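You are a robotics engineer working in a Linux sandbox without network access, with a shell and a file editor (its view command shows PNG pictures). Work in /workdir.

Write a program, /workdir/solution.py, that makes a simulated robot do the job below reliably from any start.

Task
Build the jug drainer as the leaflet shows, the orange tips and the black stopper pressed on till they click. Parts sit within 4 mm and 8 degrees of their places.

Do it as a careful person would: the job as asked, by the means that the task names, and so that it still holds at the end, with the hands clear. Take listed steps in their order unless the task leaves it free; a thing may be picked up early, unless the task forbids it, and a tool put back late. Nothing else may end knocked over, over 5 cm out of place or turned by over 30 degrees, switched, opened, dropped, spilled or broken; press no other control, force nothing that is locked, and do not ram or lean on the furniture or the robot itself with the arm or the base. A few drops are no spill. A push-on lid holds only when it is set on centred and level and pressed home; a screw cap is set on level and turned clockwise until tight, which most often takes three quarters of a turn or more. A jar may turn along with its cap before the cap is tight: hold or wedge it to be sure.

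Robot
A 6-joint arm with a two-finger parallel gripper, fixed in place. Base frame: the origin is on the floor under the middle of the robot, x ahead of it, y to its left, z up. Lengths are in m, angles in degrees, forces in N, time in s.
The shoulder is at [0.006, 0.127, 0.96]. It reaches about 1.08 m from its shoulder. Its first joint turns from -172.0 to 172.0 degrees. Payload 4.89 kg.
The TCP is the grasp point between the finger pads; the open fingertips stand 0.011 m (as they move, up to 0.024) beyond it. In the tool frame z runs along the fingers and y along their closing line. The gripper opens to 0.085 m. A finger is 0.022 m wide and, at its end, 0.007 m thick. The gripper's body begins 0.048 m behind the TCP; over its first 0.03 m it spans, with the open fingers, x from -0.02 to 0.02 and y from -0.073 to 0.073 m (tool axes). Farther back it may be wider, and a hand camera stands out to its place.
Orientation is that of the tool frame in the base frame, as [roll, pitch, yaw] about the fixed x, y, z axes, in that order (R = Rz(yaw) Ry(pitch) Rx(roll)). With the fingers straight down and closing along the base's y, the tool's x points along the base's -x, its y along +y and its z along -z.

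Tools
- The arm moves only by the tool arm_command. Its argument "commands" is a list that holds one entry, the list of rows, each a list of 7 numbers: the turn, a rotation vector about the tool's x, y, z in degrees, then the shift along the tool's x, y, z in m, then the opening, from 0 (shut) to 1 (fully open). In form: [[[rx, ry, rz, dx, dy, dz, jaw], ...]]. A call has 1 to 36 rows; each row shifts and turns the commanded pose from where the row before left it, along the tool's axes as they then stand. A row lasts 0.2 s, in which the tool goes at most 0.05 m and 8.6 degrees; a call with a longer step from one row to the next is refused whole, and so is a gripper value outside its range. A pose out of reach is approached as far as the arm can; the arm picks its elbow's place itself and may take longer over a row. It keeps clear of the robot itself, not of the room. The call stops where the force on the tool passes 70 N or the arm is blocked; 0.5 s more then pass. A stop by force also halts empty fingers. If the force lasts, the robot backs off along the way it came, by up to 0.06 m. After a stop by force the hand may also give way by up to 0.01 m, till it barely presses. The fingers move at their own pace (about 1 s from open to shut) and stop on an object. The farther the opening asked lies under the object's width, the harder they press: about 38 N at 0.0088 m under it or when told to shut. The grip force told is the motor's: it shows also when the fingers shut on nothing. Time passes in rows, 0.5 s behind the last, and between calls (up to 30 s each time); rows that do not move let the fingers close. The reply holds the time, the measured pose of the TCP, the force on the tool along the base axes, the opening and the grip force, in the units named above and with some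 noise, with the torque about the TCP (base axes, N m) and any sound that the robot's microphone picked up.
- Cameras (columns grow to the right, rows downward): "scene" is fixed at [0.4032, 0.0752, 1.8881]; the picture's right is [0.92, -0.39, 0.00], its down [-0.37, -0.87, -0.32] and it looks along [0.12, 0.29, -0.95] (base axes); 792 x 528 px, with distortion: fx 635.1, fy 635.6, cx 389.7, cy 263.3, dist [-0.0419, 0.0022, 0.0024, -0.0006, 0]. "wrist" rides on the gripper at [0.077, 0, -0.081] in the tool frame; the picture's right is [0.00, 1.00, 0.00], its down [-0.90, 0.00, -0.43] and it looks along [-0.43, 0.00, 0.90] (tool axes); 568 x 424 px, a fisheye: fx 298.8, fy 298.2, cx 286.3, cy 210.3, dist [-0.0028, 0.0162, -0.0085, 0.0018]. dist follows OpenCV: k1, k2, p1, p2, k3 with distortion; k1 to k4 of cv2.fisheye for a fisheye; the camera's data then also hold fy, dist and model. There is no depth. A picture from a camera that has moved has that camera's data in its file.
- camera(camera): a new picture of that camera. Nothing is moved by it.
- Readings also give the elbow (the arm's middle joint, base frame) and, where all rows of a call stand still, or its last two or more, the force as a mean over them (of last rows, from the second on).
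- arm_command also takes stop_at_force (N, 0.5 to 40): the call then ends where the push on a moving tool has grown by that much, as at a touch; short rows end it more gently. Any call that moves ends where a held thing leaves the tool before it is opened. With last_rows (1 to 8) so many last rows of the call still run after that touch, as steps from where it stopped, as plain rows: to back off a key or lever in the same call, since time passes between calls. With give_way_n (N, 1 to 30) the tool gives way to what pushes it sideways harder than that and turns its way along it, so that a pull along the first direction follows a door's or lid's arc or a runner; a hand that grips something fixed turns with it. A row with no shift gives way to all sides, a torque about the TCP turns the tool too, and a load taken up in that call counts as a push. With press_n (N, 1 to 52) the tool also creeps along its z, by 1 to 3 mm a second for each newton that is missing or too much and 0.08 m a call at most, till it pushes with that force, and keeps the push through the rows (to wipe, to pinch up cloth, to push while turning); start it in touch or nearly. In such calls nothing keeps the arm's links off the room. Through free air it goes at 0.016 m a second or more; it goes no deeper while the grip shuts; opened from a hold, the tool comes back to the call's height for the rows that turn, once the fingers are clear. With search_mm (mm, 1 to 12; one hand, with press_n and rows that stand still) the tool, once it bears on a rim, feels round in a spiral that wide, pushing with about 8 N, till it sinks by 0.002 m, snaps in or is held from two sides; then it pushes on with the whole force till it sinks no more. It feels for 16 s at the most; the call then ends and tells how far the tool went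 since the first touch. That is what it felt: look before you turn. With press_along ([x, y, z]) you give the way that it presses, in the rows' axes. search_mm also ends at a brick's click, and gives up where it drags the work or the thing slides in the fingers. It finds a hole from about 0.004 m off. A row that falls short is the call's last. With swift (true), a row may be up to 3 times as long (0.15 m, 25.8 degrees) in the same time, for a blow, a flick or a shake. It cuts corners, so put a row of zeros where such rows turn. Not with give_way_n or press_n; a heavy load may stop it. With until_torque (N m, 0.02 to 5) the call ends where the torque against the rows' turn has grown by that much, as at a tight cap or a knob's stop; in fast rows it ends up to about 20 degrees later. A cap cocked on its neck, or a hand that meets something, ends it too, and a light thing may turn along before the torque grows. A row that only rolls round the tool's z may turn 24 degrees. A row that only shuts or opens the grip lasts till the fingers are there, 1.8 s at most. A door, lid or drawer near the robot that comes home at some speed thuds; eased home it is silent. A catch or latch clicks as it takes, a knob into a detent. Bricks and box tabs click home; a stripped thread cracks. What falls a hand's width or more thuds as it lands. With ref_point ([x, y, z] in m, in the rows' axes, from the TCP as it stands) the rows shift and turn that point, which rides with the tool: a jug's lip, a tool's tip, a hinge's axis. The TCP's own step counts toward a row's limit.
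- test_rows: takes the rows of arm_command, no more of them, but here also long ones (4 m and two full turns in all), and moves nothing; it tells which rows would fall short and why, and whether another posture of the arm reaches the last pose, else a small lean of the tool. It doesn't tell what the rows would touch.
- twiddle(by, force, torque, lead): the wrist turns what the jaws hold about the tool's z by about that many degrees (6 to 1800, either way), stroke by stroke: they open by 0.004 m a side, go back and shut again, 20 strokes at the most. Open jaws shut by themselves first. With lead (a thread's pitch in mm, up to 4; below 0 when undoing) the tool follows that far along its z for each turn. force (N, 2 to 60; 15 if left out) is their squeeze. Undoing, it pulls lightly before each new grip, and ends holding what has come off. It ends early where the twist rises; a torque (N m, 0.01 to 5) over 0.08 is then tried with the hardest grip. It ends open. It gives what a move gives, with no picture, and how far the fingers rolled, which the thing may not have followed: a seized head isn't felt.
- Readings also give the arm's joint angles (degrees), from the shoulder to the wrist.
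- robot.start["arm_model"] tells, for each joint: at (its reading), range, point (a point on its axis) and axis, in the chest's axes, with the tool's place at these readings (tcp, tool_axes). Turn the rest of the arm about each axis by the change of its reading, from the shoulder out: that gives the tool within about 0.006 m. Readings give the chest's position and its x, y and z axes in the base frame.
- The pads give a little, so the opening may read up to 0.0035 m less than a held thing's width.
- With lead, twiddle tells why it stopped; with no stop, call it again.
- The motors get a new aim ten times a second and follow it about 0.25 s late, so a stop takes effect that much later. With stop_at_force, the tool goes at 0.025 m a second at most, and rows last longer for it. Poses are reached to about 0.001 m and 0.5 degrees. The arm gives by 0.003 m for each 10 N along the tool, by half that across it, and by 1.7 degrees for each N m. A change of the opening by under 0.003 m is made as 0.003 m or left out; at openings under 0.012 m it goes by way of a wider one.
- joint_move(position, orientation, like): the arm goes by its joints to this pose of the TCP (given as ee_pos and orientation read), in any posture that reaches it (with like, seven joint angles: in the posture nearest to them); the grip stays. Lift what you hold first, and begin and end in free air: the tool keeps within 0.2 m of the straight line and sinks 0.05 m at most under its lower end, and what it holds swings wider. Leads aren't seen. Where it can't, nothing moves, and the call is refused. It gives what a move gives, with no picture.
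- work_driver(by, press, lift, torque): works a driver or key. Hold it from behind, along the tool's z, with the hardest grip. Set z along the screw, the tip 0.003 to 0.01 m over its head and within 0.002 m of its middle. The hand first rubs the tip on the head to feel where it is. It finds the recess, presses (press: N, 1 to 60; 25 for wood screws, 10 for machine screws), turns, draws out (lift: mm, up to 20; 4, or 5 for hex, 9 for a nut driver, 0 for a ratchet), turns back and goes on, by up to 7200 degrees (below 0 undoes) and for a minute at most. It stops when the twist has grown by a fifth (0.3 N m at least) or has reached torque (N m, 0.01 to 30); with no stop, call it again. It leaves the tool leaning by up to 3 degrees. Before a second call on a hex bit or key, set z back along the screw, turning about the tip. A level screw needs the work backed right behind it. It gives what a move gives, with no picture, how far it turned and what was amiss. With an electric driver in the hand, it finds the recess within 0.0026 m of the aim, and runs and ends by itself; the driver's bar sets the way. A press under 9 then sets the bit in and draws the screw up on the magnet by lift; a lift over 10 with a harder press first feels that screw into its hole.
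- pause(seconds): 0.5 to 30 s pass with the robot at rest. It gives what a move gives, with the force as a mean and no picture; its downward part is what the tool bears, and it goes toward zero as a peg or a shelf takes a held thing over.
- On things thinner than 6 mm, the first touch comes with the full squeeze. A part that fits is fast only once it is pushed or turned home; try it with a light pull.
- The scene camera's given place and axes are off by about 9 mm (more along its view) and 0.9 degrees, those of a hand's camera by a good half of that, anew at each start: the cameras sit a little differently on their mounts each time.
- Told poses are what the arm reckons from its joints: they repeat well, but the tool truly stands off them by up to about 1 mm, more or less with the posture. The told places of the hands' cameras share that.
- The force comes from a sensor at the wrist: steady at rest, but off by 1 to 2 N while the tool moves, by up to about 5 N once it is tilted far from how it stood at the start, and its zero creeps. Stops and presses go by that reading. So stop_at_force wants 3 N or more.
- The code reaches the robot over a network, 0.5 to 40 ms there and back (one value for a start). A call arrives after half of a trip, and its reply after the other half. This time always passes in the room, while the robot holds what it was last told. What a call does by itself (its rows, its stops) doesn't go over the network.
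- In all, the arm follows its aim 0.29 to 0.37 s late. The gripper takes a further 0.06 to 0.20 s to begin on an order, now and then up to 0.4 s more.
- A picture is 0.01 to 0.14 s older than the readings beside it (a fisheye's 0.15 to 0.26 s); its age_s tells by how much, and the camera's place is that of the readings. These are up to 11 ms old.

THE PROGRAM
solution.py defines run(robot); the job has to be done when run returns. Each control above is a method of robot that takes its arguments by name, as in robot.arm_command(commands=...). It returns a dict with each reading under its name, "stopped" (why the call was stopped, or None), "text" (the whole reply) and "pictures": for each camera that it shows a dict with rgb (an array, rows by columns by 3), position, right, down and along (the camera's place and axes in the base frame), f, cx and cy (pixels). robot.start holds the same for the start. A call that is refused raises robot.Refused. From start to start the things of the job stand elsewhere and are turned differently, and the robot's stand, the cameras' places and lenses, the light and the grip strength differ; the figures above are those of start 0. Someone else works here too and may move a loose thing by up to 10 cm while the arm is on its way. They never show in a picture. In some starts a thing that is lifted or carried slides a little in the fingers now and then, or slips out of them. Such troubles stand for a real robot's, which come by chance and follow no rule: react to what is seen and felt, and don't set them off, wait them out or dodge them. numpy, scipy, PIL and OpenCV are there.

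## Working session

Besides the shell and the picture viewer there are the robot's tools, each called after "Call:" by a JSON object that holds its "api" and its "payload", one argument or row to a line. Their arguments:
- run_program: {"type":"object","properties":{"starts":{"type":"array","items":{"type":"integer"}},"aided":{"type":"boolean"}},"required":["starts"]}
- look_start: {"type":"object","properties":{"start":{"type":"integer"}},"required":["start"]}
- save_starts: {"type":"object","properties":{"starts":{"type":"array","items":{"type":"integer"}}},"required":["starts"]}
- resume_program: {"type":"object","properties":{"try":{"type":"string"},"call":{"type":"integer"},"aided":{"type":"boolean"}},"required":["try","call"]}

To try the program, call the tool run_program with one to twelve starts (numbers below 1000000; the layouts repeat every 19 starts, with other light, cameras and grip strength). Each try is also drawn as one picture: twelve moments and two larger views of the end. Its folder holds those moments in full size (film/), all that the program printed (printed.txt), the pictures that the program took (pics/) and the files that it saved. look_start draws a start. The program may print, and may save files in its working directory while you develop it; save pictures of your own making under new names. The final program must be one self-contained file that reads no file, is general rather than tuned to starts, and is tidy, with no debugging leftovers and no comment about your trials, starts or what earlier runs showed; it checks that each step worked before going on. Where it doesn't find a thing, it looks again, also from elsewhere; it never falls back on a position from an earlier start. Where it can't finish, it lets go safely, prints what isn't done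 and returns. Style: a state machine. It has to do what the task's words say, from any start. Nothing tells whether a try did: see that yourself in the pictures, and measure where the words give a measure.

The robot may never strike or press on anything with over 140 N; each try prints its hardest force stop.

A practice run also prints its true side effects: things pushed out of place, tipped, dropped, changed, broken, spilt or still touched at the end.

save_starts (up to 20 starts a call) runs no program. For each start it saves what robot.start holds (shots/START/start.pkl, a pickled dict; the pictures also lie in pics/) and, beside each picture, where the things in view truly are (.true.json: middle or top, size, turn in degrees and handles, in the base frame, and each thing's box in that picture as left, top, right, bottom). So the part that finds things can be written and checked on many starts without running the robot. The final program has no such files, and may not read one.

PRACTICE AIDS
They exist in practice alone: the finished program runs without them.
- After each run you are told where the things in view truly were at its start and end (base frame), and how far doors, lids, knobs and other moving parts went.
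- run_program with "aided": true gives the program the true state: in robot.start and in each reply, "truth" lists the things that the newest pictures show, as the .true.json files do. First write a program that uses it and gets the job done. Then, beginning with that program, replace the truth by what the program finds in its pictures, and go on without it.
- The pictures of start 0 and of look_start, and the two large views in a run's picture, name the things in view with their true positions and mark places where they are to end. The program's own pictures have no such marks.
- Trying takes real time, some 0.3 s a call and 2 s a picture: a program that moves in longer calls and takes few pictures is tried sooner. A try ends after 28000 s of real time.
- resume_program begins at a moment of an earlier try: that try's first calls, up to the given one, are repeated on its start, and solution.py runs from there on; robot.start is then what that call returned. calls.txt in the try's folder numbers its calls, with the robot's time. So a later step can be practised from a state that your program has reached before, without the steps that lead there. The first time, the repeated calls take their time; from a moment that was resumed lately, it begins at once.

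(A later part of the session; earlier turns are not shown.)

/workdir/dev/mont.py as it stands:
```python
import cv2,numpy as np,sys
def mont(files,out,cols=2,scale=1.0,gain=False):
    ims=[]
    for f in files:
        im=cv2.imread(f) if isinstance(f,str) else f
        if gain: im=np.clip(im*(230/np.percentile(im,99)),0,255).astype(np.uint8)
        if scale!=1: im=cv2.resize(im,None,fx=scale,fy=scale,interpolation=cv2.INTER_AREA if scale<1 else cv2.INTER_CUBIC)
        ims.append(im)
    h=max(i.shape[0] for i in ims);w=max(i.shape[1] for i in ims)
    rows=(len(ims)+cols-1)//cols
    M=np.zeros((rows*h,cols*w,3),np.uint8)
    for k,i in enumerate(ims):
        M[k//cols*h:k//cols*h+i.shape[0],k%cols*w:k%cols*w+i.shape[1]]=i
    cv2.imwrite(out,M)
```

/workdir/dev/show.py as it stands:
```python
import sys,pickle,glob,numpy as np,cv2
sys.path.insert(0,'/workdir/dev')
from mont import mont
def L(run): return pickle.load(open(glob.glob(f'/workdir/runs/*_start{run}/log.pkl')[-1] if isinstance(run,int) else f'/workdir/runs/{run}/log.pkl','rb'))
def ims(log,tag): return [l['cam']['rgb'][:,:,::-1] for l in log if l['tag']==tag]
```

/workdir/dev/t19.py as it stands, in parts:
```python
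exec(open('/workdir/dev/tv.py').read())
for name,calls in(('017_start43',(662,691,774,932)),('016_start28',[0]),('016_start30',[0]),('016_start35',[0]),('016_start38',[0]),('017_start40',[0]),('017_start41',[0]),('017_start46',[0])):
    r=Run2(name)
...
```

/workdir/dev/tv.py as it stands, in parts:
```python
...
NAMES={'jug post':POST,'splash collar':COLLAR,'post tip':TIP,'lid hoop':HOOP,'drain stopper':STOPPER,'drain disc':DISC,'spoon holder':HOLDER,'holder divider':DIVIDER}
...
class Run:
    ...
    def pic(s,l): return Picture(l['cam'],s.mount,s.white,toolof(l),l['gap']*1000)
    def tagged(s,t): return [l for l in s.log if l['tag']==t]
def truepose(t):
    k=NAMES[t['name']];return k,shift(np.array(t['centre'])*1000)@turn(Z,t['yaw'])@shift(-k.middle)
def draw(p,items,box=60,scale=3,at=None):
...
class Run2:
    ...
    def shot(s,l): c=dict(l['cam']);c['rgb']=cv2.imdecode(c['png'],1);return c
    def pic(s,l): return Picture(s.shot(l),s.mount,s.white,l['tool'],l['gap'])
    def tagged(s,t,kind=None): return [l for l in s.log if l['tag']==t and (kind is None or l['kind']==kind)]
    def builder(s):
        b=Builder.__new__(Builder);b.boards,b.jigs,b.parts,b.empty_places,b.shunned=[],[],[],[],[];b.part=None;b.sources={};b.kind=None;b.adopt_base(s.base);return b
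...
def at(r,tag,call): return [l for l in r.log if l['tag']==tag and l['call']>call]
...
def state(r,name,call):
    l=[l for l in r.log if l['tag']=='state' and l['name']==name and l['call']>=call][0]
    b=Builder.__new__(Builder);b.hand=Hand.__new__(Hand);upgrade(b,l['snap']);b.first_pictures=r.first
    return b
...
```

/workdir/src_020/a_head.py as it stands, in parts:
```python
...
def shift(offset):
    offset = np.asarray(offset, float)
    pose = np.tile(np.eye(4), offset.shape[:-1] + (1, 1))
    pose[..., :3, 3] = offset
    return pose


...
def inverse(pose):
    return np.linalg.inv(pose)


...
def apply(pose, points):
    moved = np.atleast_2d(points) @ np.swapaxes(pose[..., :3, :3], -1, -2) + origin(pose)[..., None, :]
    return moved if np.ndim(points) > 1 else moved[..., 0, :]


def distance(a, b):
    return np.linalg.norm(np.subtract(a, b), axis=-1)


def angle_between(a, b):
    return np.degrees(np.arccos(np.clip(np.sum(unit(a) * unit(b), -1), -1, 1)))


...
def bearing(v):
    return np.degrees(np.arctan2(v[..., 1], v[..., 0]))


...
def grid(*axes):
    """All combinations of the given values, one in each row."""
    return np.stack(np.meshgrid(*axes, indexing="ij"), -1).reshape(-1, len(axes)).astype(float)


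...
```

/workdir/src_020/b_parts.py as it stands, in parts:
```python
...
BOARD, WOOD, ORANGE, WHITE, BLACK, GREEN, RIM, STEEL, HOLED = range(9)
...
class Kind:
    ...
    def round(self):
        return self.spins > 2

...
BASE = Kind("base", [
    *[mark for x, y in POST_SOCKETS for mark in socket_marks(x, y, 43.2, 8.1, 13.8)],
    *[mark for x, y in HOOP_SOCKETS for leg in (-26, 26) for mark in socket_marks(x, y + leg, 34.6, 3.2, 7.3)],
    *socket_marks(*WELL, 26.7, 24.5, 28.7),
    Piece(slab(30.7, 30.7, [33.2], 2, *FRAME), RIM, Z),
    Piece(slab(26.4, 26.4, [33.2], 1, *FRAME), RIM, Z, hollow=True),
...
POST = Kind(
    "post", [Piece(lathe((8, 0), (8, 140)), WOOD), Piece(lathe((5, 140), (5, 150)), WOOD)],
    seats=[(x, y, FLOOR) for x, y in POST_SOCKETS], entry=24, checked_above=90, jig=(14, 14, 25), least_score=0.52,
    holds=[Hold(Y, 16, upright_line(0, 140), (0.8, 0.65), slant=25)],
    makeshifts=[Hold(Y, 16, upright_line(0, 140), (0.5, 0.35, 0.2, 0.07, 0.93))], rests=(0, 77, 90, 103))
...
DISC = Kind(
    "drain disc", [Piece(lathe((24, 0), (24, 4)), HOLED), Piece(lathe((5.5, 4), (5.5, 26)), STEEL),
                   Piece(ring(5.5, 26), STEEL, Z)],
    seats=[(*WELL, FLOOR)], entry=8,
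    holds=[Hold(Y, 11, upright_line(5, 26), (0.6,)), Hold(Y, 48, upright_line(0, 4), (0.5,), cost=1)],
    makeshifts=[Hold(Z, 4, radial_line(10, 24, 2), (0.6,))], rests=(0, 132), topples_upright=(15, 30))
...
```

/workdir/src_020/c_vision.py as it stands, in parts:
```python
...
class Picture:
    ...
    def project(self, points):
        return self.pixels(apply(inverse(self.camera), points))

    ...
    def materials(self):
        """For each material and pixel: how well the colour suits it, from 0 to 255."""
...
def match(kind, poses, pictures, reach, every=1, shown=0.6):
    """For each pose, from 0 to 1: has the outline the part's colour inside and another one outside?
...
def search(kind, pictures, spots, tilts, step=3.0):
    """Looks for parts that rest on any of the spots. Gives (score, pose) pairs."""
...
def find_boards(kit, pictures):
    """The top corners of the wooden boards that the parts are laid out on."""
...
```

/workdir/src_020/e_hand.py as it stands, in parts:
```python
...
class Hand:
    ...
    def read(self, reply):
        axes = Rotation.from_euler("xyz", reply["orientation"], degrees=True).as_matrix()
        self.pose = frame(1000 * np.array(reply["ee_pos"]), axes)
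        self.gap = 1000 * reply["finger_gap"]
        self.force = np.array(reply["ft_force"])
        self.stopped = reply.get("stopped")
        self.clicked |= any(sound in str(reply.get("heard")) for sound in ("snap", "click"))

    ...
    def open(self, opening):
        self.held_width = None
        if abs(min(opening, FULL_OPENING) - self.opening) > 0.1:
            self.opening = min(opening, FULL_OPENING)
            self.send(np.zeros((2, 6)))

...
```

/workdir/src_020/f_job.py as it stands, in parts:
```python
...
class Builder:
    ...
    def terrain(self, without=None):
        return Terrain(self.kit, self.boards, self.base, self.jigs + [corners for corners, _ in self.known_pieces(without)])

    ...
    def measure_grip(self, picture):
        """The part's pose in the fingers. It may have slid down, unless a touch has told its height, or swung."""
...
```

```bash
cd /workdir && export OMP_NUM_THREADS=1 OPENBLAS_NUM_THREADS=1 && cat > dev/t.py <<'E'
exec(open('/workdir/dev/tv.py').read())
r=Run2('020_start48')
for l in r.log[:30]:
    if l['tag']!='state': 
        im=r.shot(l)['rgb'];print(l['tag'],l['call'],np.percentile(im.reshape(-1,3),[50,80,93],axis=0).ravel(),(im>=254).mean((0,1)))
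b=r.builder();ps=r.first;b.boards=find_boards(b.kit,ps);print([apply(inverse(b.kit),c)[:,:2].round() for c in b.boards])
spots=b.terrain().spots(grid(np.arange(-660, 780, 3), np.arange(-210, 160, 3)))
s=search(POST,ps,spots,[0]);s.sort(key=lambda x:-x[0])
for sc,T in s[:8]: print('%.2f'%sc,apply(inverse(b.kit)@T,POST.middle),angle_between(T[:3,2],Z))
p=ps[1];cv2.imwrite('/workdir/view/a.png',np.vstack([np.hstack([p.materials[m].reshape(p.valid.shape) for m in ms]) for ms in((BOARD,WOOD),(WHITE,ORANGE))]))
E
python dev/t.py
```

```text
find_base 2 [ 81.  78.  68. 112. 112. 113. 128. 128. 138.] [0. 0. 0.]
find_base 3 [137. 140. 133. 175. 184. 190. 254. 254. 255.] [0.07 0.08 0.1 ]
find_base 5 [157. 161. 153. 223. 224. 241. 246. 251. 255.] [0.03 0.05 0.12]
find_base 7 [149. 157. 150. 214. 216. 231. 233. 238. 254.] [0.01 0.02 0.08]
calibrate 9 [134. 146. 130. 208. 211. 232. 236. 241. 255.] [0.   0.01 0.09]
calibrate 11 [137. 160. 150. 193. 198. 211. 239. 244. 255.] [0.   0.01 0.1 ]
calibrate 13 [148. 170. 154. 223. 226. 244. 254. 254. 255.] [0.07 0.09 0.15]
calibrate 15 [151. 174. 161. 204. 217. 212. 254. 255. 255.] [0.08 0.1  0.12]
survey 18 [173. 163. 164. 225. 227. 242. 237. 239. 254.] [0.01 0.02 0.08]
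survey 20 [167. 163. 161. 222. 223. 238. 234. 236. 254.] [0.01 0.01 0.07]
survey 22 [147. 152. 147. 209. 210. 223. 226. 228. 248.] [0.   0.   0.04]
survey 24 [149. 161. 153. 217. 219. 235. 239. 242. 255.] [0.01 0.02 0.1 ]
survey 26 [148. 159. 150. 214. 217. 235. 240. 245. 255.] [0.01 0.03 0.11]
survey 28 [158. 165. 153. 233. 237. 252. 254. 255. 255.] [0.07 0.1  0.17]
survey 30 [158. 159. 145. 234. 239. 253. 251. 254. 255.] [0.05 0.07 0.18]
survey 32 [171. 169. 156. 249. 252. 254. 255. 255. 255.] [0.13 0.17 0.25]
survey 34 [202. 194. 192. 255. 255. 255. 255. 255. 255.] [0.31 0.33 0.35]
survey 36 [198. 184. 181. 254. 255. 255. 255. 255. 255.] [0.25 0.29 0.33]
survey 40 [171. 160. 155. 219. 221. 236. 235. 236. 253.] [0.01 0.01 0.07]
survey 42 [149. 153. 149. 216. 218. 234. 231. 233. 249.] [0.   0.01 0.05]
survey 44 [146. 156. 152. 218. 221. 238. 244. 247. 255.] [0.02 0.03 0.12]
survey 46 [134. 142. 135. 198. 198. 212. 231. 235. 253.] [0.   0.   0.06]
survey 48 [154. 162. 149. 237. 241. 253. 255. 255. 255.] [0.1  0.12 0.18]
survey 50 [146. 149. 137. 230. 235. 252. 249. 253. 255.] [0.04 0.06 0.17]
survey 52 [148. 148. 137. 227. 232. 252. 246. 252. 255.] [0.03 0.05 0.17]
[array([[207., -58.],
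       [459., -58.],
       [459.,  71.],
       [207.,  71.]]), array([[-474.,   85.],
       [-463., -109.],
       [-208.,  -95.],
       [-220.,   99.]])]
0.52 [-426.48   77.3    76.39] 12.809328028534575
0.47 [-260.55   85.85   76.38] 6.382383480780608
0.47 [-342.69   93.     61.49] 4.735638651014218
0.47 [-432.59   55.37   75.25] 6.805075141382606
0.46 [-346.65   62.7    79.25] 5.733827917916575
0.46 [-261.36   92.65   68.07] 4.28761972954206
0.45 [-435.55   66.93   73.85] 5.5507833006620215
0.45 [-429.72   55.02   80.63] 6.9641129108044035
```

View /workdir/view/a.png

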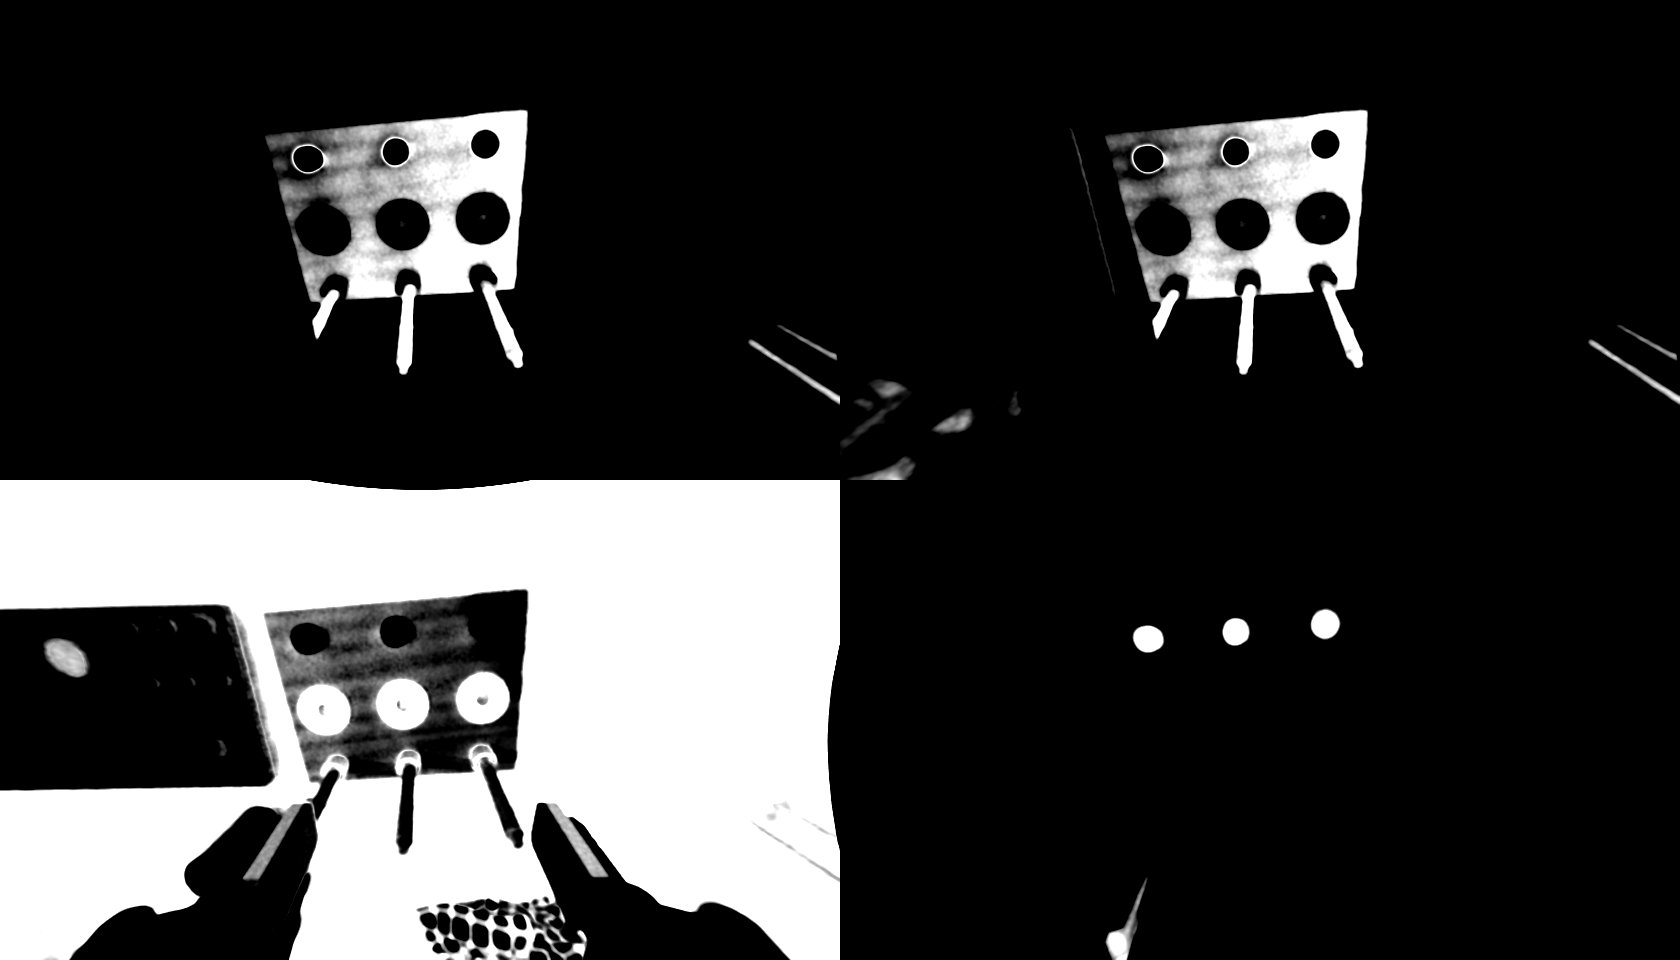

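```bash
cd /workdir && export OMP_NUM_THREADS=1 OPENBLAS_NUM_THREADS=1 && cat > dev/t.py <<'E'
exec(open('/workdir/dev/tv.py').read())
r=Run2('020_start48');ims=[]
for l in r.tagged('survey')[:4]:
    p=r.pic(l);it=[truepose(t) for t in l['truth'] if t['name'] in NAMES]
    print({k:v for k,v in l['cam'].items() if k in('f','fy','cx','cy','dist','age_s')},[round(match(k,T[None],[p],2.5)[0],2) for k,T in it if k is POST])
    ims.append(draw(p,it+[(BASE,r.base)],0,1))
cv2.imwrite('/workdir/view/a.png',np.vstack([np.hstack(ims[:2]),np.hstack(ims[2:])]))
print([(t['name'],t['centre'],t['yaw']) for t in l['truth'] if t['name'] not in NAMES],r.base)
E
python dev/t.py
```

```text
{'f': 298.8, 'cx': 286.3, 'cy': 210.3, 'fy': 298.2, 'dist': array([-0.  ,  0.02, -0.01,  0.  ]), 'age_s': 0.256} [np.float64(0.4), np.float64(0.32), np.float64(0.22)]
{'f': 298.8, 'cx': 286.3, 'cy': 210.3, 'fy': 298.2, 'dist': array([-0.  ,  0.02, -0.01,  0.  ]), 'age_s': 0.239} [np.float64(0.4), np.float64(0.34), np.float64(0.13)]
{'f': 298.8, 'cx': 286.3, 'cy': 210.3, 'fy': 298.2, 'dist': array([-0.  ,  0.02, -0.01,  0.  ]), 'age_s': 0.234} [np.float64(0.31), np.float64(0.21), np.float64(0.35)]
{'f': 298.8, 'cx': 286.3, 'cy': 210.3, 'fy': 298.2, 'dist': array([-0.  ,  0.02, -0.01,  0.  ]), 'age_s': 0.254} [np.float64(0.29), np.float64(0.29), np.float64(0.1)]
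[('jug drainer base', [0.531, 0.38, 0.732], -43.0)] [[  0.72   0.69   0.   530.65]
 [ -0.69   0.72   0.   379.29]
 [  0.     0.     1.   710.83]
 [  0.     0.     0.     1.  ]]
```

View /workdir/view/a.png

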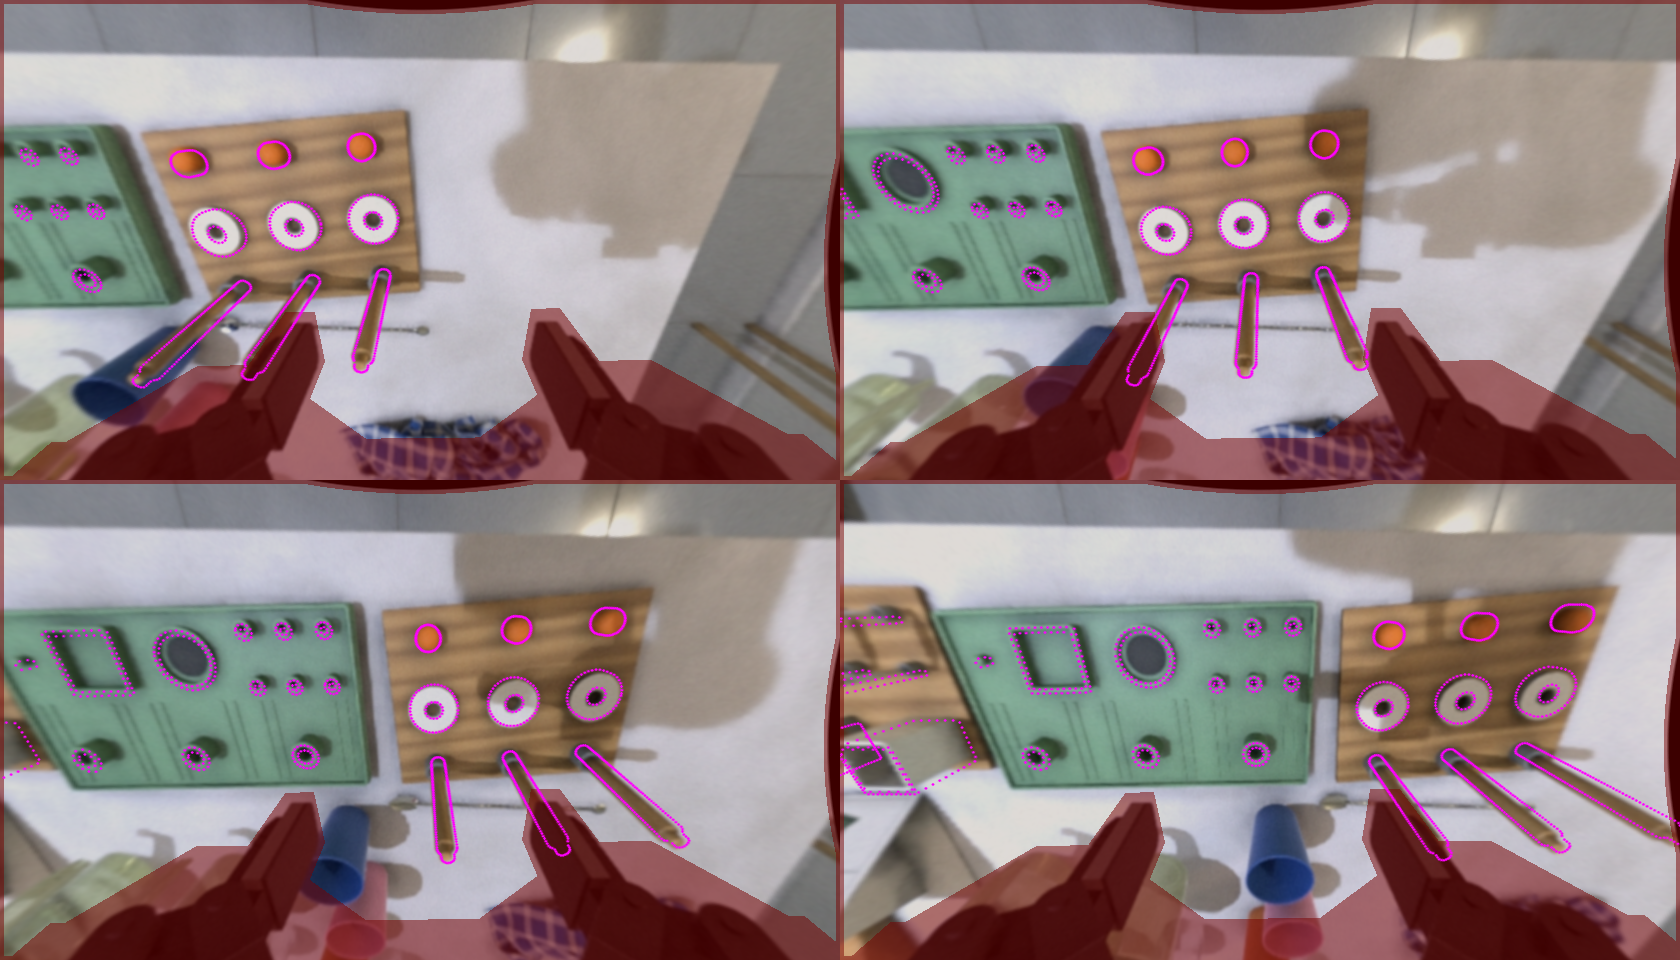

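```bash
cd /workdir && python dev/v.py 020_start47 400 600 | cut -c1-900; echo; python dev/v.py 020_start49 495 680 | cut -c1-900
```

```text
stopper 0: |ALIGN400 slip [0.1 0. 1.2] [0. -0.8 0. ] goal z 756.7 |INSER404 F z 765.7 > 406 {P30, } {'snap'} [-6.7, -7.1, 28.6] z 755.9 |VERIF409 [147.6 -54.6 27.7] tilt 3 seat 0
drain disc 0: |LOCAT414 [404.4 157.1 20.8] tilt 101 ERR [-36.7 208.3 9.3]/ 0 |PICK418 F z 799.3 c16.2F w 48 lean 29->31 gap 61.2 [-14.5 0. -9.2]
drain disc 0: |INSPE425
drain disc 0: |LOCAT433 [403.6 156.3 25.3] tilt 99 ERR [-37.8 208.4 13.7]/ 0 |PICK439 F z 796.0 c17.3F w 48 lean 32->14 gap 61.2 [-15.5 0. -4.4]
drain disc 0: |INSPE448
drain disc 0: |LOCAT456 [397.4 145.8 28.4] tilt 116 ERR [-49.6 205.2 16.9]/ 0 |PICK462 F z 780.6 c7.0F w 11 lean 41->45 gap 23.7 [-19.1 0. 22.7]
drain disc 0: |INSPE471
drain disc 0: |LOCAT480 [398.1 157.3 29.9] tilt 25 ERR [-41. 212.9 18.3]/ 0 |PICK486 F z 806.2 c3.6T w 11 lean 33->53 gap 23.7 [-15.7 0. 29.7]
drain disc 0: |INSPE495
drain disc 0: |LOCAT509 [407.3 172.6 20.2] tilt 16 ERR [-23.7 217.3 8.6]/ 0 |PICK515 F z 800.3 c5.6T w 11 lean 36->53 gap 23.7 [-15.7 0. 29.7]
drain disc 0: |INSPE524
drain disc 0: |LOCAT534 [398.5 176.8 21.7] tilt 156 ERR [-27.1 226.5 10.1]/ 0 |PICK538 c18.0F w 48 lean 52->49 gap 84.8 [-18.3 0. -5.6] |SHOVE538 > 542 {12} F [-1.7, -0.6, 4.1] z 794.7 EXC Blocked err [931.1 373. 794.7] hand.travel(shift(30 * Z) @ tool, self.terrain(), margin=25) |BACK_542
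drain disc 0: |INSPE543
drain disc 0: |LOCAT553 [396.4 178.2 18.7] tilt 166 ERR [-27.5 229. 7.1]/ 0 |PICK557 c18.7F w 48 lean 46->60 gap 85.3 [-15.9 0. -7.2] |SHOVE557 F z 771.8 > 565 {6} F [0.6, 0.1, 5.0] z 773.9
drain disc 0: |INSPE566
drain disc 0: |LOCAT576 [403.6 183.4 12.8] tilt 132 ERR [-18.8 227.7 1.2]/ 0 |PICK580 > 583 {12} F [-1.5, 2.6, -0.2] z 844.2 EXC Blocked err [899.8 431.8 844.2] hand.travel(shift(55 * Z) @ plan.start @ plan.grip, self.terrain(), ma |BACK_583
drain disc 0: |INSPE584
drain disc 0: |LOCAT593 [404. 184.8 12.8] tilt 132 ERR [-17.5 228.3 1.2]/ 0 |PICK599 c20.9F w 48 lean 23->20 gap 85.3 [-12.8 0. -3.3] |SHOVE599 > 603 {12} F [-1.3, -1.5, 3.3] z 807.9 EXC Blocked err [945.9 371.6 807.9] hand.travel(shift(30 * Z) @ tool, self.terrain(), margin=25)


stopper 0: |VERIF498 [147.4 -55.3 29.7] tilt 5 seat 0
drain disc 0: |LOCAT503 [-443.2 55.3 21.8] tilt 132 ERR [-663.4 748.4 8.4]/ 0 |PICK509 EXC Blocked err [174. 821.5 806.7] self.release() |BACK_517
drain disc 0: |INSPE518 EXC Blocked err [174.9 819.8 914. ] self.rise_clear() |BACK_519 EXC Blocked err [174.7 818.2 923.5] hand.move(shift(np.clip(550 - distance(outward, 0), -60, 60) * unit(ou |BACK_520
drain disc 0: |INSPE521
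drain disc 0: |LOCAT529 [-446.1 56. 21.8] tilt 132 ERR [-664.9 751. 8.4]/ 0 |PICK538 |SHOVE538 |SEEK538 [-442.8 64.6 18. ] tilt 123 ERR [-656.4 754.4 4.7]/ 0
drain disc 0: |LOCAT545 [-442.8 64.6 18. ] tilt 123 ERR [-656.4 754.4 4.7]/ 0 |SEEK551 [-278.1 51.9 22.1] tilt 131 ERR [-553.5 625.2 8.8]/ 0
drain disc 0: |LOCAT558 [-277. 47.8 21.8] tilt 132 ERR [-555.7 621.6 8.4]/ 0 |PICK564 > 570 {} {'the held thing left the tool'} [-0.8, 1.4, 1.5] z 765.4 c15.1F w 48 lean 23->4 gap 61.2 [-15.7 0. -10.1]
drain disc 0: |INSPE572
drain disc 0: |LOCAT580 [-283.1 51.9 21.8] tilt 132 ERR [-556.9 628.8 8.4]/ 0 |PICK589 EXC Blocked err [280.4 699.8 806.5] self.release() |BACK_597
drain disc 0: |INSPE598
drain disc 0: |LOCAT606 [-289.1 56.7 21.8] tilt 132 ERR [-557.4 636.5 8.4]/ 0 |PICK615 c19.1F w 48 lean 42->20 gap 85.3 [-18.3 0. -5.6] |SHOVE615
drain disc 0: |INSPE621
drain disc 0: |LOCAT629 [-273.5 73.5 15.9] tilt 118 ERR [-534.5 636.5 2.6]/ 0 |PICK636 c14.4F w 48 lean 15->9 gap 60.8 [-18.3 0. -5.6]
drain disc 0: |INSPE644
drain disc 0: |LOCAT652 [-286.9 69. 21.8] tilt 132 ERR [-547. 643.3 8.4]/ 0 |PICK659 c15.9F w 48 lean 17->12 gap 60.8 [-10.7 0. -4.2]
drain disc 0: |INSPE667
drain disc 0: |LOCAT675 [-303.7 71.2 21.8] tilt 132 ERR [-556.8 657.1 8.4]/ 0
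```

```bash
cd /workdir && export OMP_NUM_THREADS=1 OPENBLAS_NUM_THREADS=1 && grep -h "drain disc \[" runs/020_start4[79]/o.txt; cat > dev/t.py <<'E'
exec(open('/workdir/dev/tv.py').read())
ims=[]
def tile(r,l,P,txt):
    p=r.pic(l);T=shift(P)@shift(-DISC.middle);im=np.clip(p.rgb[:,:,::-1]*215,0,255).astype(np.uint8);m=np.clip(p.project(P).astype(int),50,np.array([790,430]))
    im=cv2.resize(im[m[1]-50:m[1]+50,m[0]-50:m[0]+50],None,fx=2.6,fy=2.6,interpolation=cv2.INTER_CUBIC);cv2.putText(im,txt,(3,14),0,.45,(0,0,255),1);ims.append(im)
for name,c in(('020_start47',414),('020_start49',503),('020_start49',558)):
    r=Run2(name);ls=at(r,'locate',c)[:2]
    for l in ls: tile(r,l,apply(l['pose'],DISC.middle),name[4:]+' false')
for name in('020_start47','020_start49','020_start48'):
    r=Run2(name)
    for l in r.tagged('survey')[7:9]:
        t=[t for t in l['truth'] if t['name']=='drain disc'][0];tile(r,l,np.array(t['centre'])*1000,name[4:]+' survey %d'%t['tilt'])
for name in('020_start50','020_start51','020_start52','020_start53','017_start40','017_start41','017_start42','017_start43','017_start44'):
    r=Run2(name)
    for l in r.tagged('locate','drain disc')[:2]:
        t=[t for t in l['truth'] if t['name']=='drain disc'][0];tile(r,l,np.array(t['centre'])*1000,name[4:]+' locate %d'%t['tilt'])
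while len(ims)%6: ims.append(ims[0]*0)
cv2.imwrite('/workdir/view/a.png',np.vstack([np.hstack(ims[i:i+6]) for i in range(0,len(ims),6)]))
E
python dev/t.py
```

```text
     drain disc [417.4 157.3  23.4] tilt 19
     drain disc [-449.5   50.7   22.6] tilt 20
```

View /workdir/view/a.png

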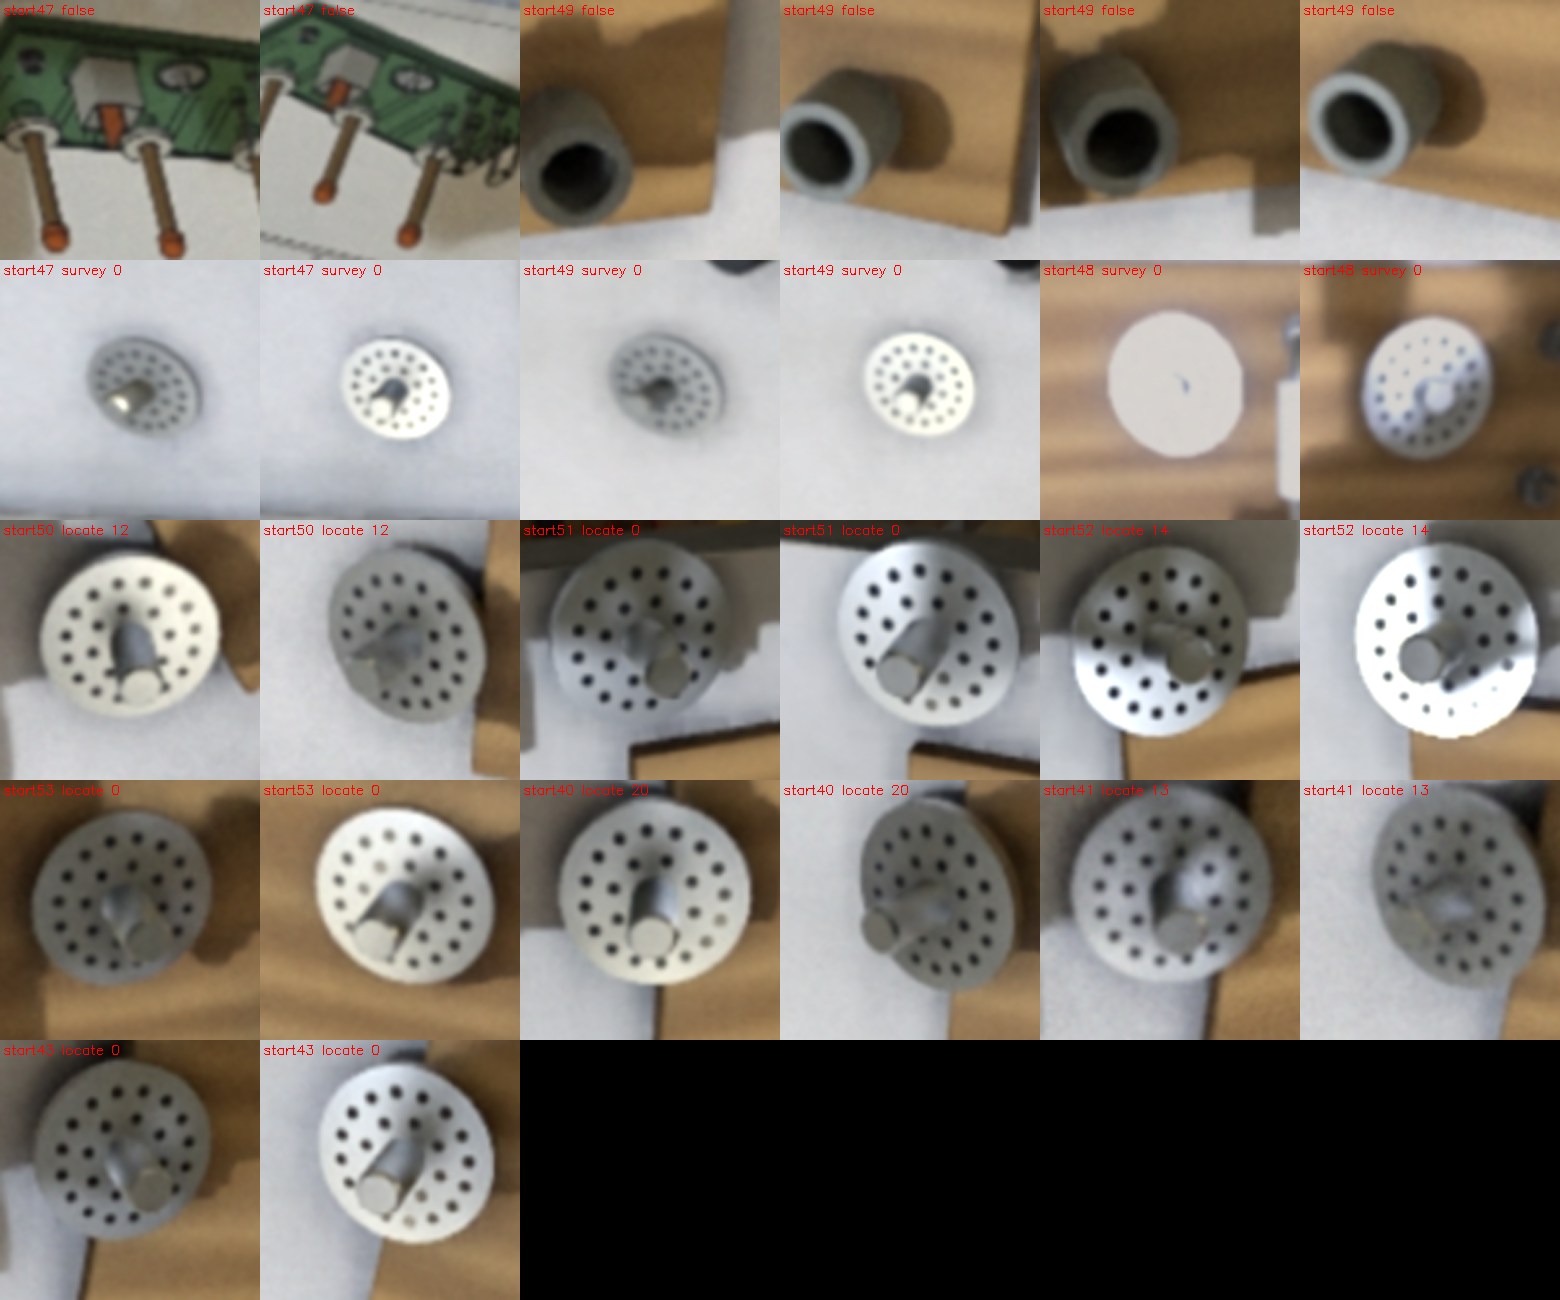

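```bash
cd /workdir && python dev/v.py 020_start51 295 640 | cut -c1-1000; echo; python dev/v.py 020_start51 690 800 | cut -c1-700
```

```text
hoop 0: |LOCAT299 [239.7 -79.9 54.5] tilt 1 ERR [-0.4 0.2 1.8]/ 0 |PICK303 c0.3T w 58 lean 1->0 gap 57.7 [0. 0. 63.6] |CARRY310 |ALIGN313 slip [0.1 -0. 1.5] [0. -0.6 0. ] goal z 793.4 |INSER315 F z 808.0 |ALIGN317 slip [0. -0.1 -0.2] [0.1 -0.4 0. ] goal z 795.1 |INSER319 F z 809.8 > 321 {P10, S4} {went: [0.0017, -0.0029, -0.0017]} [2.8, 8.1, 6.4] z 793.0 > 323 {P8, } {} [-0.7, 6.3, 6.9] z 792.8 |VERIF326 [-151.2 -54.1 63.9] tilt 5 ERR [0.2 0.6 0.3]/ 5 seat 0
hoop 1: |LOCAT332 [299.8 -79.7 54.5] tilt 1 ERR [-0.8 -0.2 1.8]/ 0 |PICK336 c0.3T w 58 lean 1->0 gap 57.7 [-0. -0. 64.7] |CARRY343 |ALIGN346 slip [-0.9 -0. -0.9] [0. 5.7 -0. ] goal z 796.8 |INSER352 F z 812.0 |ALIGN354 slip [-0.9 -0. -1.2] [-0. 5.8 -0. ] goal z 797.2 |INSER356 F z 812.0 > 358 {P10, S4} {'sank', went: [0.0005, 0.0039, -0.0168]} [1.1, -0.4, 0.8] z 794.7 > 360 {P8, } {} [-0.2, -1.4, 8.0] z 794.6 |VERIF363 [-117.8 -54.2 65.5] tilt 0 ERR [23.8 -23.1 1.8]/ 5
hoop 1: |INSPE369
hoop 1: |LOCAT376 [-96.6 -34.3 24.6] tilt 90 ERR [-0.1 -0.9 0.9]/ 88 |PICK380 c18.9F w 6 lean 30->28 gap 5.5 [-23.5 26. 45.6] |SET_D390 F z 739.0
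hoop 1: |LOCAT397 [610.3 -0.2 4.6] tilt 88 ERR [-1. -1.4 0.9]/ 88 |PICK404 c5.9T w 58 lean 43->45 gap 57.7 [18. -0. 71.2] |CARRY411 |ALIGN415 slip [0.5 -0.2 -1.1] [-1.1 3.2 -1.1] goal z 803.7 |INSER419 F z 818.9 |ALIGN421 slip [0.6 -0.2 -1.3] [-1.1 3.7 -1.1] goal z 803.8 |INSER423 F z 818.6 > 425 {P10, S4} {went: [0.0031, -0.0016, -0.0027]} [0.7, -1.4, 9.0] z 815.4 |ALIGN427 slip [0.6 -0.1 -1.2] [-0.1 4.4 -0. ] goal z 803.8 |INSER431 F z 816.0 > 433 {P10, S4} {'sank', went: [0.0018, -0.0008, -0.0196]} [-0.7, -0.9, 2.2] z 796.0 > 435 {P8, } {} [1.0, -1.2, 6.9] z 795.2 |VERIF438 [-116.5 -54.1 65.5] tilt 0 ERR [24.8 -23.9 1.8]/ 5
hoop 1: |INSPE443
hoop 1: |LOCAT450 [-122.1 -51.8 80.3] tilt 15 ERR [22.5 -18.3 16.6]/ 5 |PICK454 c2.6T w 12 lean 15->8 gap 85.3 [0. 3. 107.6]
hoop 1: |LOCAT456 [-121.4 -51.3 76.6] tilt 166 ERR [23.3 -18.5 12.9]/ 5 |PICK460 c13.5F w 6 lean 14->14 gap 85.3 [0. 26. -3.1]
hoop 1: |LOCAT462 [-121.5 -51.5 75.8] tilt 167 ERR [23.1 -18.5 12.1]/ 5 |PICK466 c13.9F w 6 lean 14->34 gap 85.3 [5.3 26. -2. ]
hoop 1: |LOCAT468 [-122.3 -50.3 74.7] tilt 170 ERR [23.4 -17.2 11. ]/ 5 |PICK472 c13.8F w 6 lean 31->16 gap 85.3 [-5.3 26. -2. ]
hoop 1: |LOCAT474 [-121. -50.3 75.4] tilt 168 ERR [24.2 -18. 11.7]/ 5 |PICK478 c14.3F w 6 lean 23->39 gap 85.3 [12.9 26. 20.3]
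hoop 1: |LOCAT481 [-122.4 -49.7 73.7] tilt 170 ERR [23.7 -16.6 10. ]/ 5 |PICK486 c14.4F w 6 lean 30->46 gap 85.3 [7.4 26. 0.9]
hoop 1: |LOCAT488 [-122.4 -51.4 75.7] tilt 167 ERR [22.5 -17.8 12. ]/ 5 |PICK492 c14.5F w 6 lean 49->27 gap 85.3 [-7.4 26. 0.9]
hoop 1: |LOCAT494 [-122.3 -51.6 75.1] tilt 168 ERR [22.4 -18. 11.4]/ 5 |PICK498 c14.5F w 6 lean 21->40 gap 85.3 [14.4 26. 39. ]
hoop 1: |LOCAT501 [-104.4 -27.5 24.6] tilt 88 ERR [-4.9 -1.6 0.9]/ 88 |PICK506 c5.5T w 58 lean 35->53 gap 71.3 [17.8 0. 66.9]
hoop 1: |INSPE515
hoop 1: |LOCAT523 [-101.2 -11.7 24.6] tilt 90 ERR [0.5 1.3 0.9]/ 88 |PICK529 c11.8F w 58 lean 7->6 gap 58.0 [-16.4 -0. 73.3] |SET_D538 F z 732.6
hoop 1: |LOCAT546 [607.3 2.3 4.6] tilt 90 ERR [-1.3 -0.5 0.9]/ 88 |PICK553 c6.1T w 58 lean 37->53 gap 57.7 [19.8 0. 67.8] |CARRY560 |ALIGN564 slip [3.2 -0.3 -1.9] [-1.8 -0.8 -2.4] goal z 802.8 |INSER570 F z 815.6 |ALIGN572 slip [-0.4 -0.7 -2.1] [-4.5 -0.2 -5.9] goal z 800.0 |INSER576 F z 817.0 > 578 {P10, S4} {'sank', went: [0.0009, -0.0028, -0.0214]} [-0.1, 0.6, 2.8] z 795.4 > 580 {P8, } {} [-1.0, -1.1, 7.1] z 795.2 |VERIF583 [-114.2 -54.9 64.5] tilt 4 ERR [-0.2 -0. 0.8]/ 5 seat 1
hoop 1: |INSPE588
hoop 0: |LOCAT599 [-158.2 -55.1 64.4] tilt 5 ERR [-0.4 -0.1 0.7]/ 5 |VERIF603 [-158.2 -55. 64.6] tilt 5 ERR [-0.3 -0.1 1. ]/ 5 seat 0
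hoop 2: |LOCAT607 [360.1 -79.6 54.5] tilt 0 ERR [-0.1 0.3 1.8]/ 0 |PICK611 c0.3T w 58 lean 0->0 gap 57.7 [0. -0. 64.] |CARRY618 |ALIGN621 slip [-0.3 -0. -0.8] [-0. 0.2 0. ] goal z 796.1 |INSER623 F z 795.4 > 625 {P8, } {} [2.0, -1.4, 7.7] z 795.1 |VERIF628 [-80.9 -55. 64.2] tilt 0 ERR [-0.7 0.3 0.5]/ 0 seat 2
stopper 0: |LOCAT634 [510.9 -39.8 7.9] tilt 0 |PICK638 c0.6T w 24 lean 0->0 gap 21.5 [0. -0. 27.1]


drain disc 0: |VERIF690 [-11.3 -53.5 33.9] tilt 5 ERR [0.7 0.2 2.2]/ 0 seat 0
spoon holder 0: |LOCAT695 [251.8 26.6 42.3] tilt 1 ERR [-0.6 -0. -0.4]/ 0 |PICK699 c0.2T w 52 lean 1->0 gap 51.9 [0. -0. 59.1] |CARRY706 DROPPED at [96.2 -45.4 177.8] EXC Slipped err [537.4 330.9 889.1] self.carry_to(shift((self.kind.entry - self.kind.let_go + 20) * Z) @ s |RECOV708 |SEEK711 [61. 15.2 53.6] tilt 90 ERR [-1.7 -2.3 2.9]/ 90
spoon holder 0: |LOCAT719 [60.5 17.6 51.1] tilt 90 ERR [-0.3 -0.2 0.4]/ 90 |PICK729 |SHOVE729 |SEEK729 [8.4 -132.5 31.9] tilt 92 ERR [-143.2 -69.6 -18.8]/ 90
spoon holder 0: |LOCAT736 [8.4 -132.5 31.9] tilt 92 ERR [-143.2 -69.6 -18.8]/ 90 |SEEK742 [58.8 8.8 64.7] tilt 94 ERR [-7.7 -5.3 14. ]/ 90
spoon holder 0: |LOCAT749 [58.8 8.8 64.7] tilt 94 ERR [-7.7 -5.3 14. ]/ 90 |SEEK755 [26.7 -129.5 34.8] tilt 88 ERR [-128.2 -80.4 -15.9]/ 90
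spoon holder 0: |LOCAT766 [26.7 -129.5 34.8] tilt 88 ERR [-128.2 -80.4 -15.9]/ 90 |SEEK772 [95.4 -259.1 45.3] tilt 123 ERR [-171.2 -220.6 -5.4]/ 90
spoon holder 0: |LOCAT779 [95.4 -259.1 45.3] tilt 123 ERR [-171.2 -220.6 -5.4]/ 90 |SEEK785
spoon holder 0: |SURVE792
```

```bash
cd /workdir && export OMP_NUM_THREADS=1 OPENBLAS_NUM_THREADS=1 && cat > dev/t24.py <<'E'
# show align pictures with the grip that was measured: run calls...
exec(open('/workdir/dev/tv.py').read())
r=Run2(sys.argv[1]);ims=[]
for c in map(int,sys.argv[2:]):
    l=at(r,'align',c)[0];b=state(r,'align',c);p=r.pic(l);b.hand.pose=l['tool'];k=b.kind
    T=b.measure_grip(p);old=l['tool']@inverse(b.plan.grip)
    t=min([t for t in l['truth'] if NAMES.get(t['name']) is k],key=lambda t:distance(np.array(t['centre'])*1000,apply(T,k.middle)))
    print(c,'meas tilt %.1f old %.1f true %s'%(angle_between(T[:3,2],Z),angle_between(old[:3,2],Z),t['tilt']),'err in tool',(apply(T,k.middle)-np.array(t['centre'])*1000)@l['tool'][:3,:3],'yaw',bearing(T[:3,0]).round(1),t['yaw'])
    ims.append(draw(p,[(k,T),(BASE,b.base)],130,2.4,at=apply(T,k.middle)))
while len(ims)%3: ims.append(ims[0]*0)
cv2.imwrite('/workdir/view/a.png',np.vstack([np.hstack(ims[i:i+3]) for i in range(0,len(ims),3)]))
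E
python dev/t24.py 020_start51 313 317 346 354 415 421; grep -c lag runs/020_start*/o.txt
```

```text
313 meas tilt 0.3 old 0.2 true 1 err in tool [ 0.44 -0.33 -0.99] yaw -44.9 135.0
317 meas tilt 0.2 old 0.2 true 0 err in tool [-0.21 -0.5  -0.69] yaw -44.9 135.0
346 meas tilt 1.5 old 0.3 true 1 err in tool [-1.1  -0.6  -0.18] yaw -45.1 135.0
354 meas tilt 1.7 old 0.1 true 5 err in tool [-1.7   0.55  0.31] yaw -45.1 135.0
415 meas tilt 2.5 old 0.4 true 0 err in tool [-1.27 -0.15 -1.79] yaw -44.9 -45.0
421 meas tilt 0.8 old 0.1 true 4 err in tool [-2.86 -0.35 -2.  ] yaw -44.4 -45.0
runs/020_start47/o.txt:117
runs/020_start48/o.txt:35
runs/020_start49/o.txt:55
runs/020_start50/o.txt:107
runs/020_start51/o.txt:80
runs/020_start52/o.txt:117
runs/020_start53/o.txt:73
```

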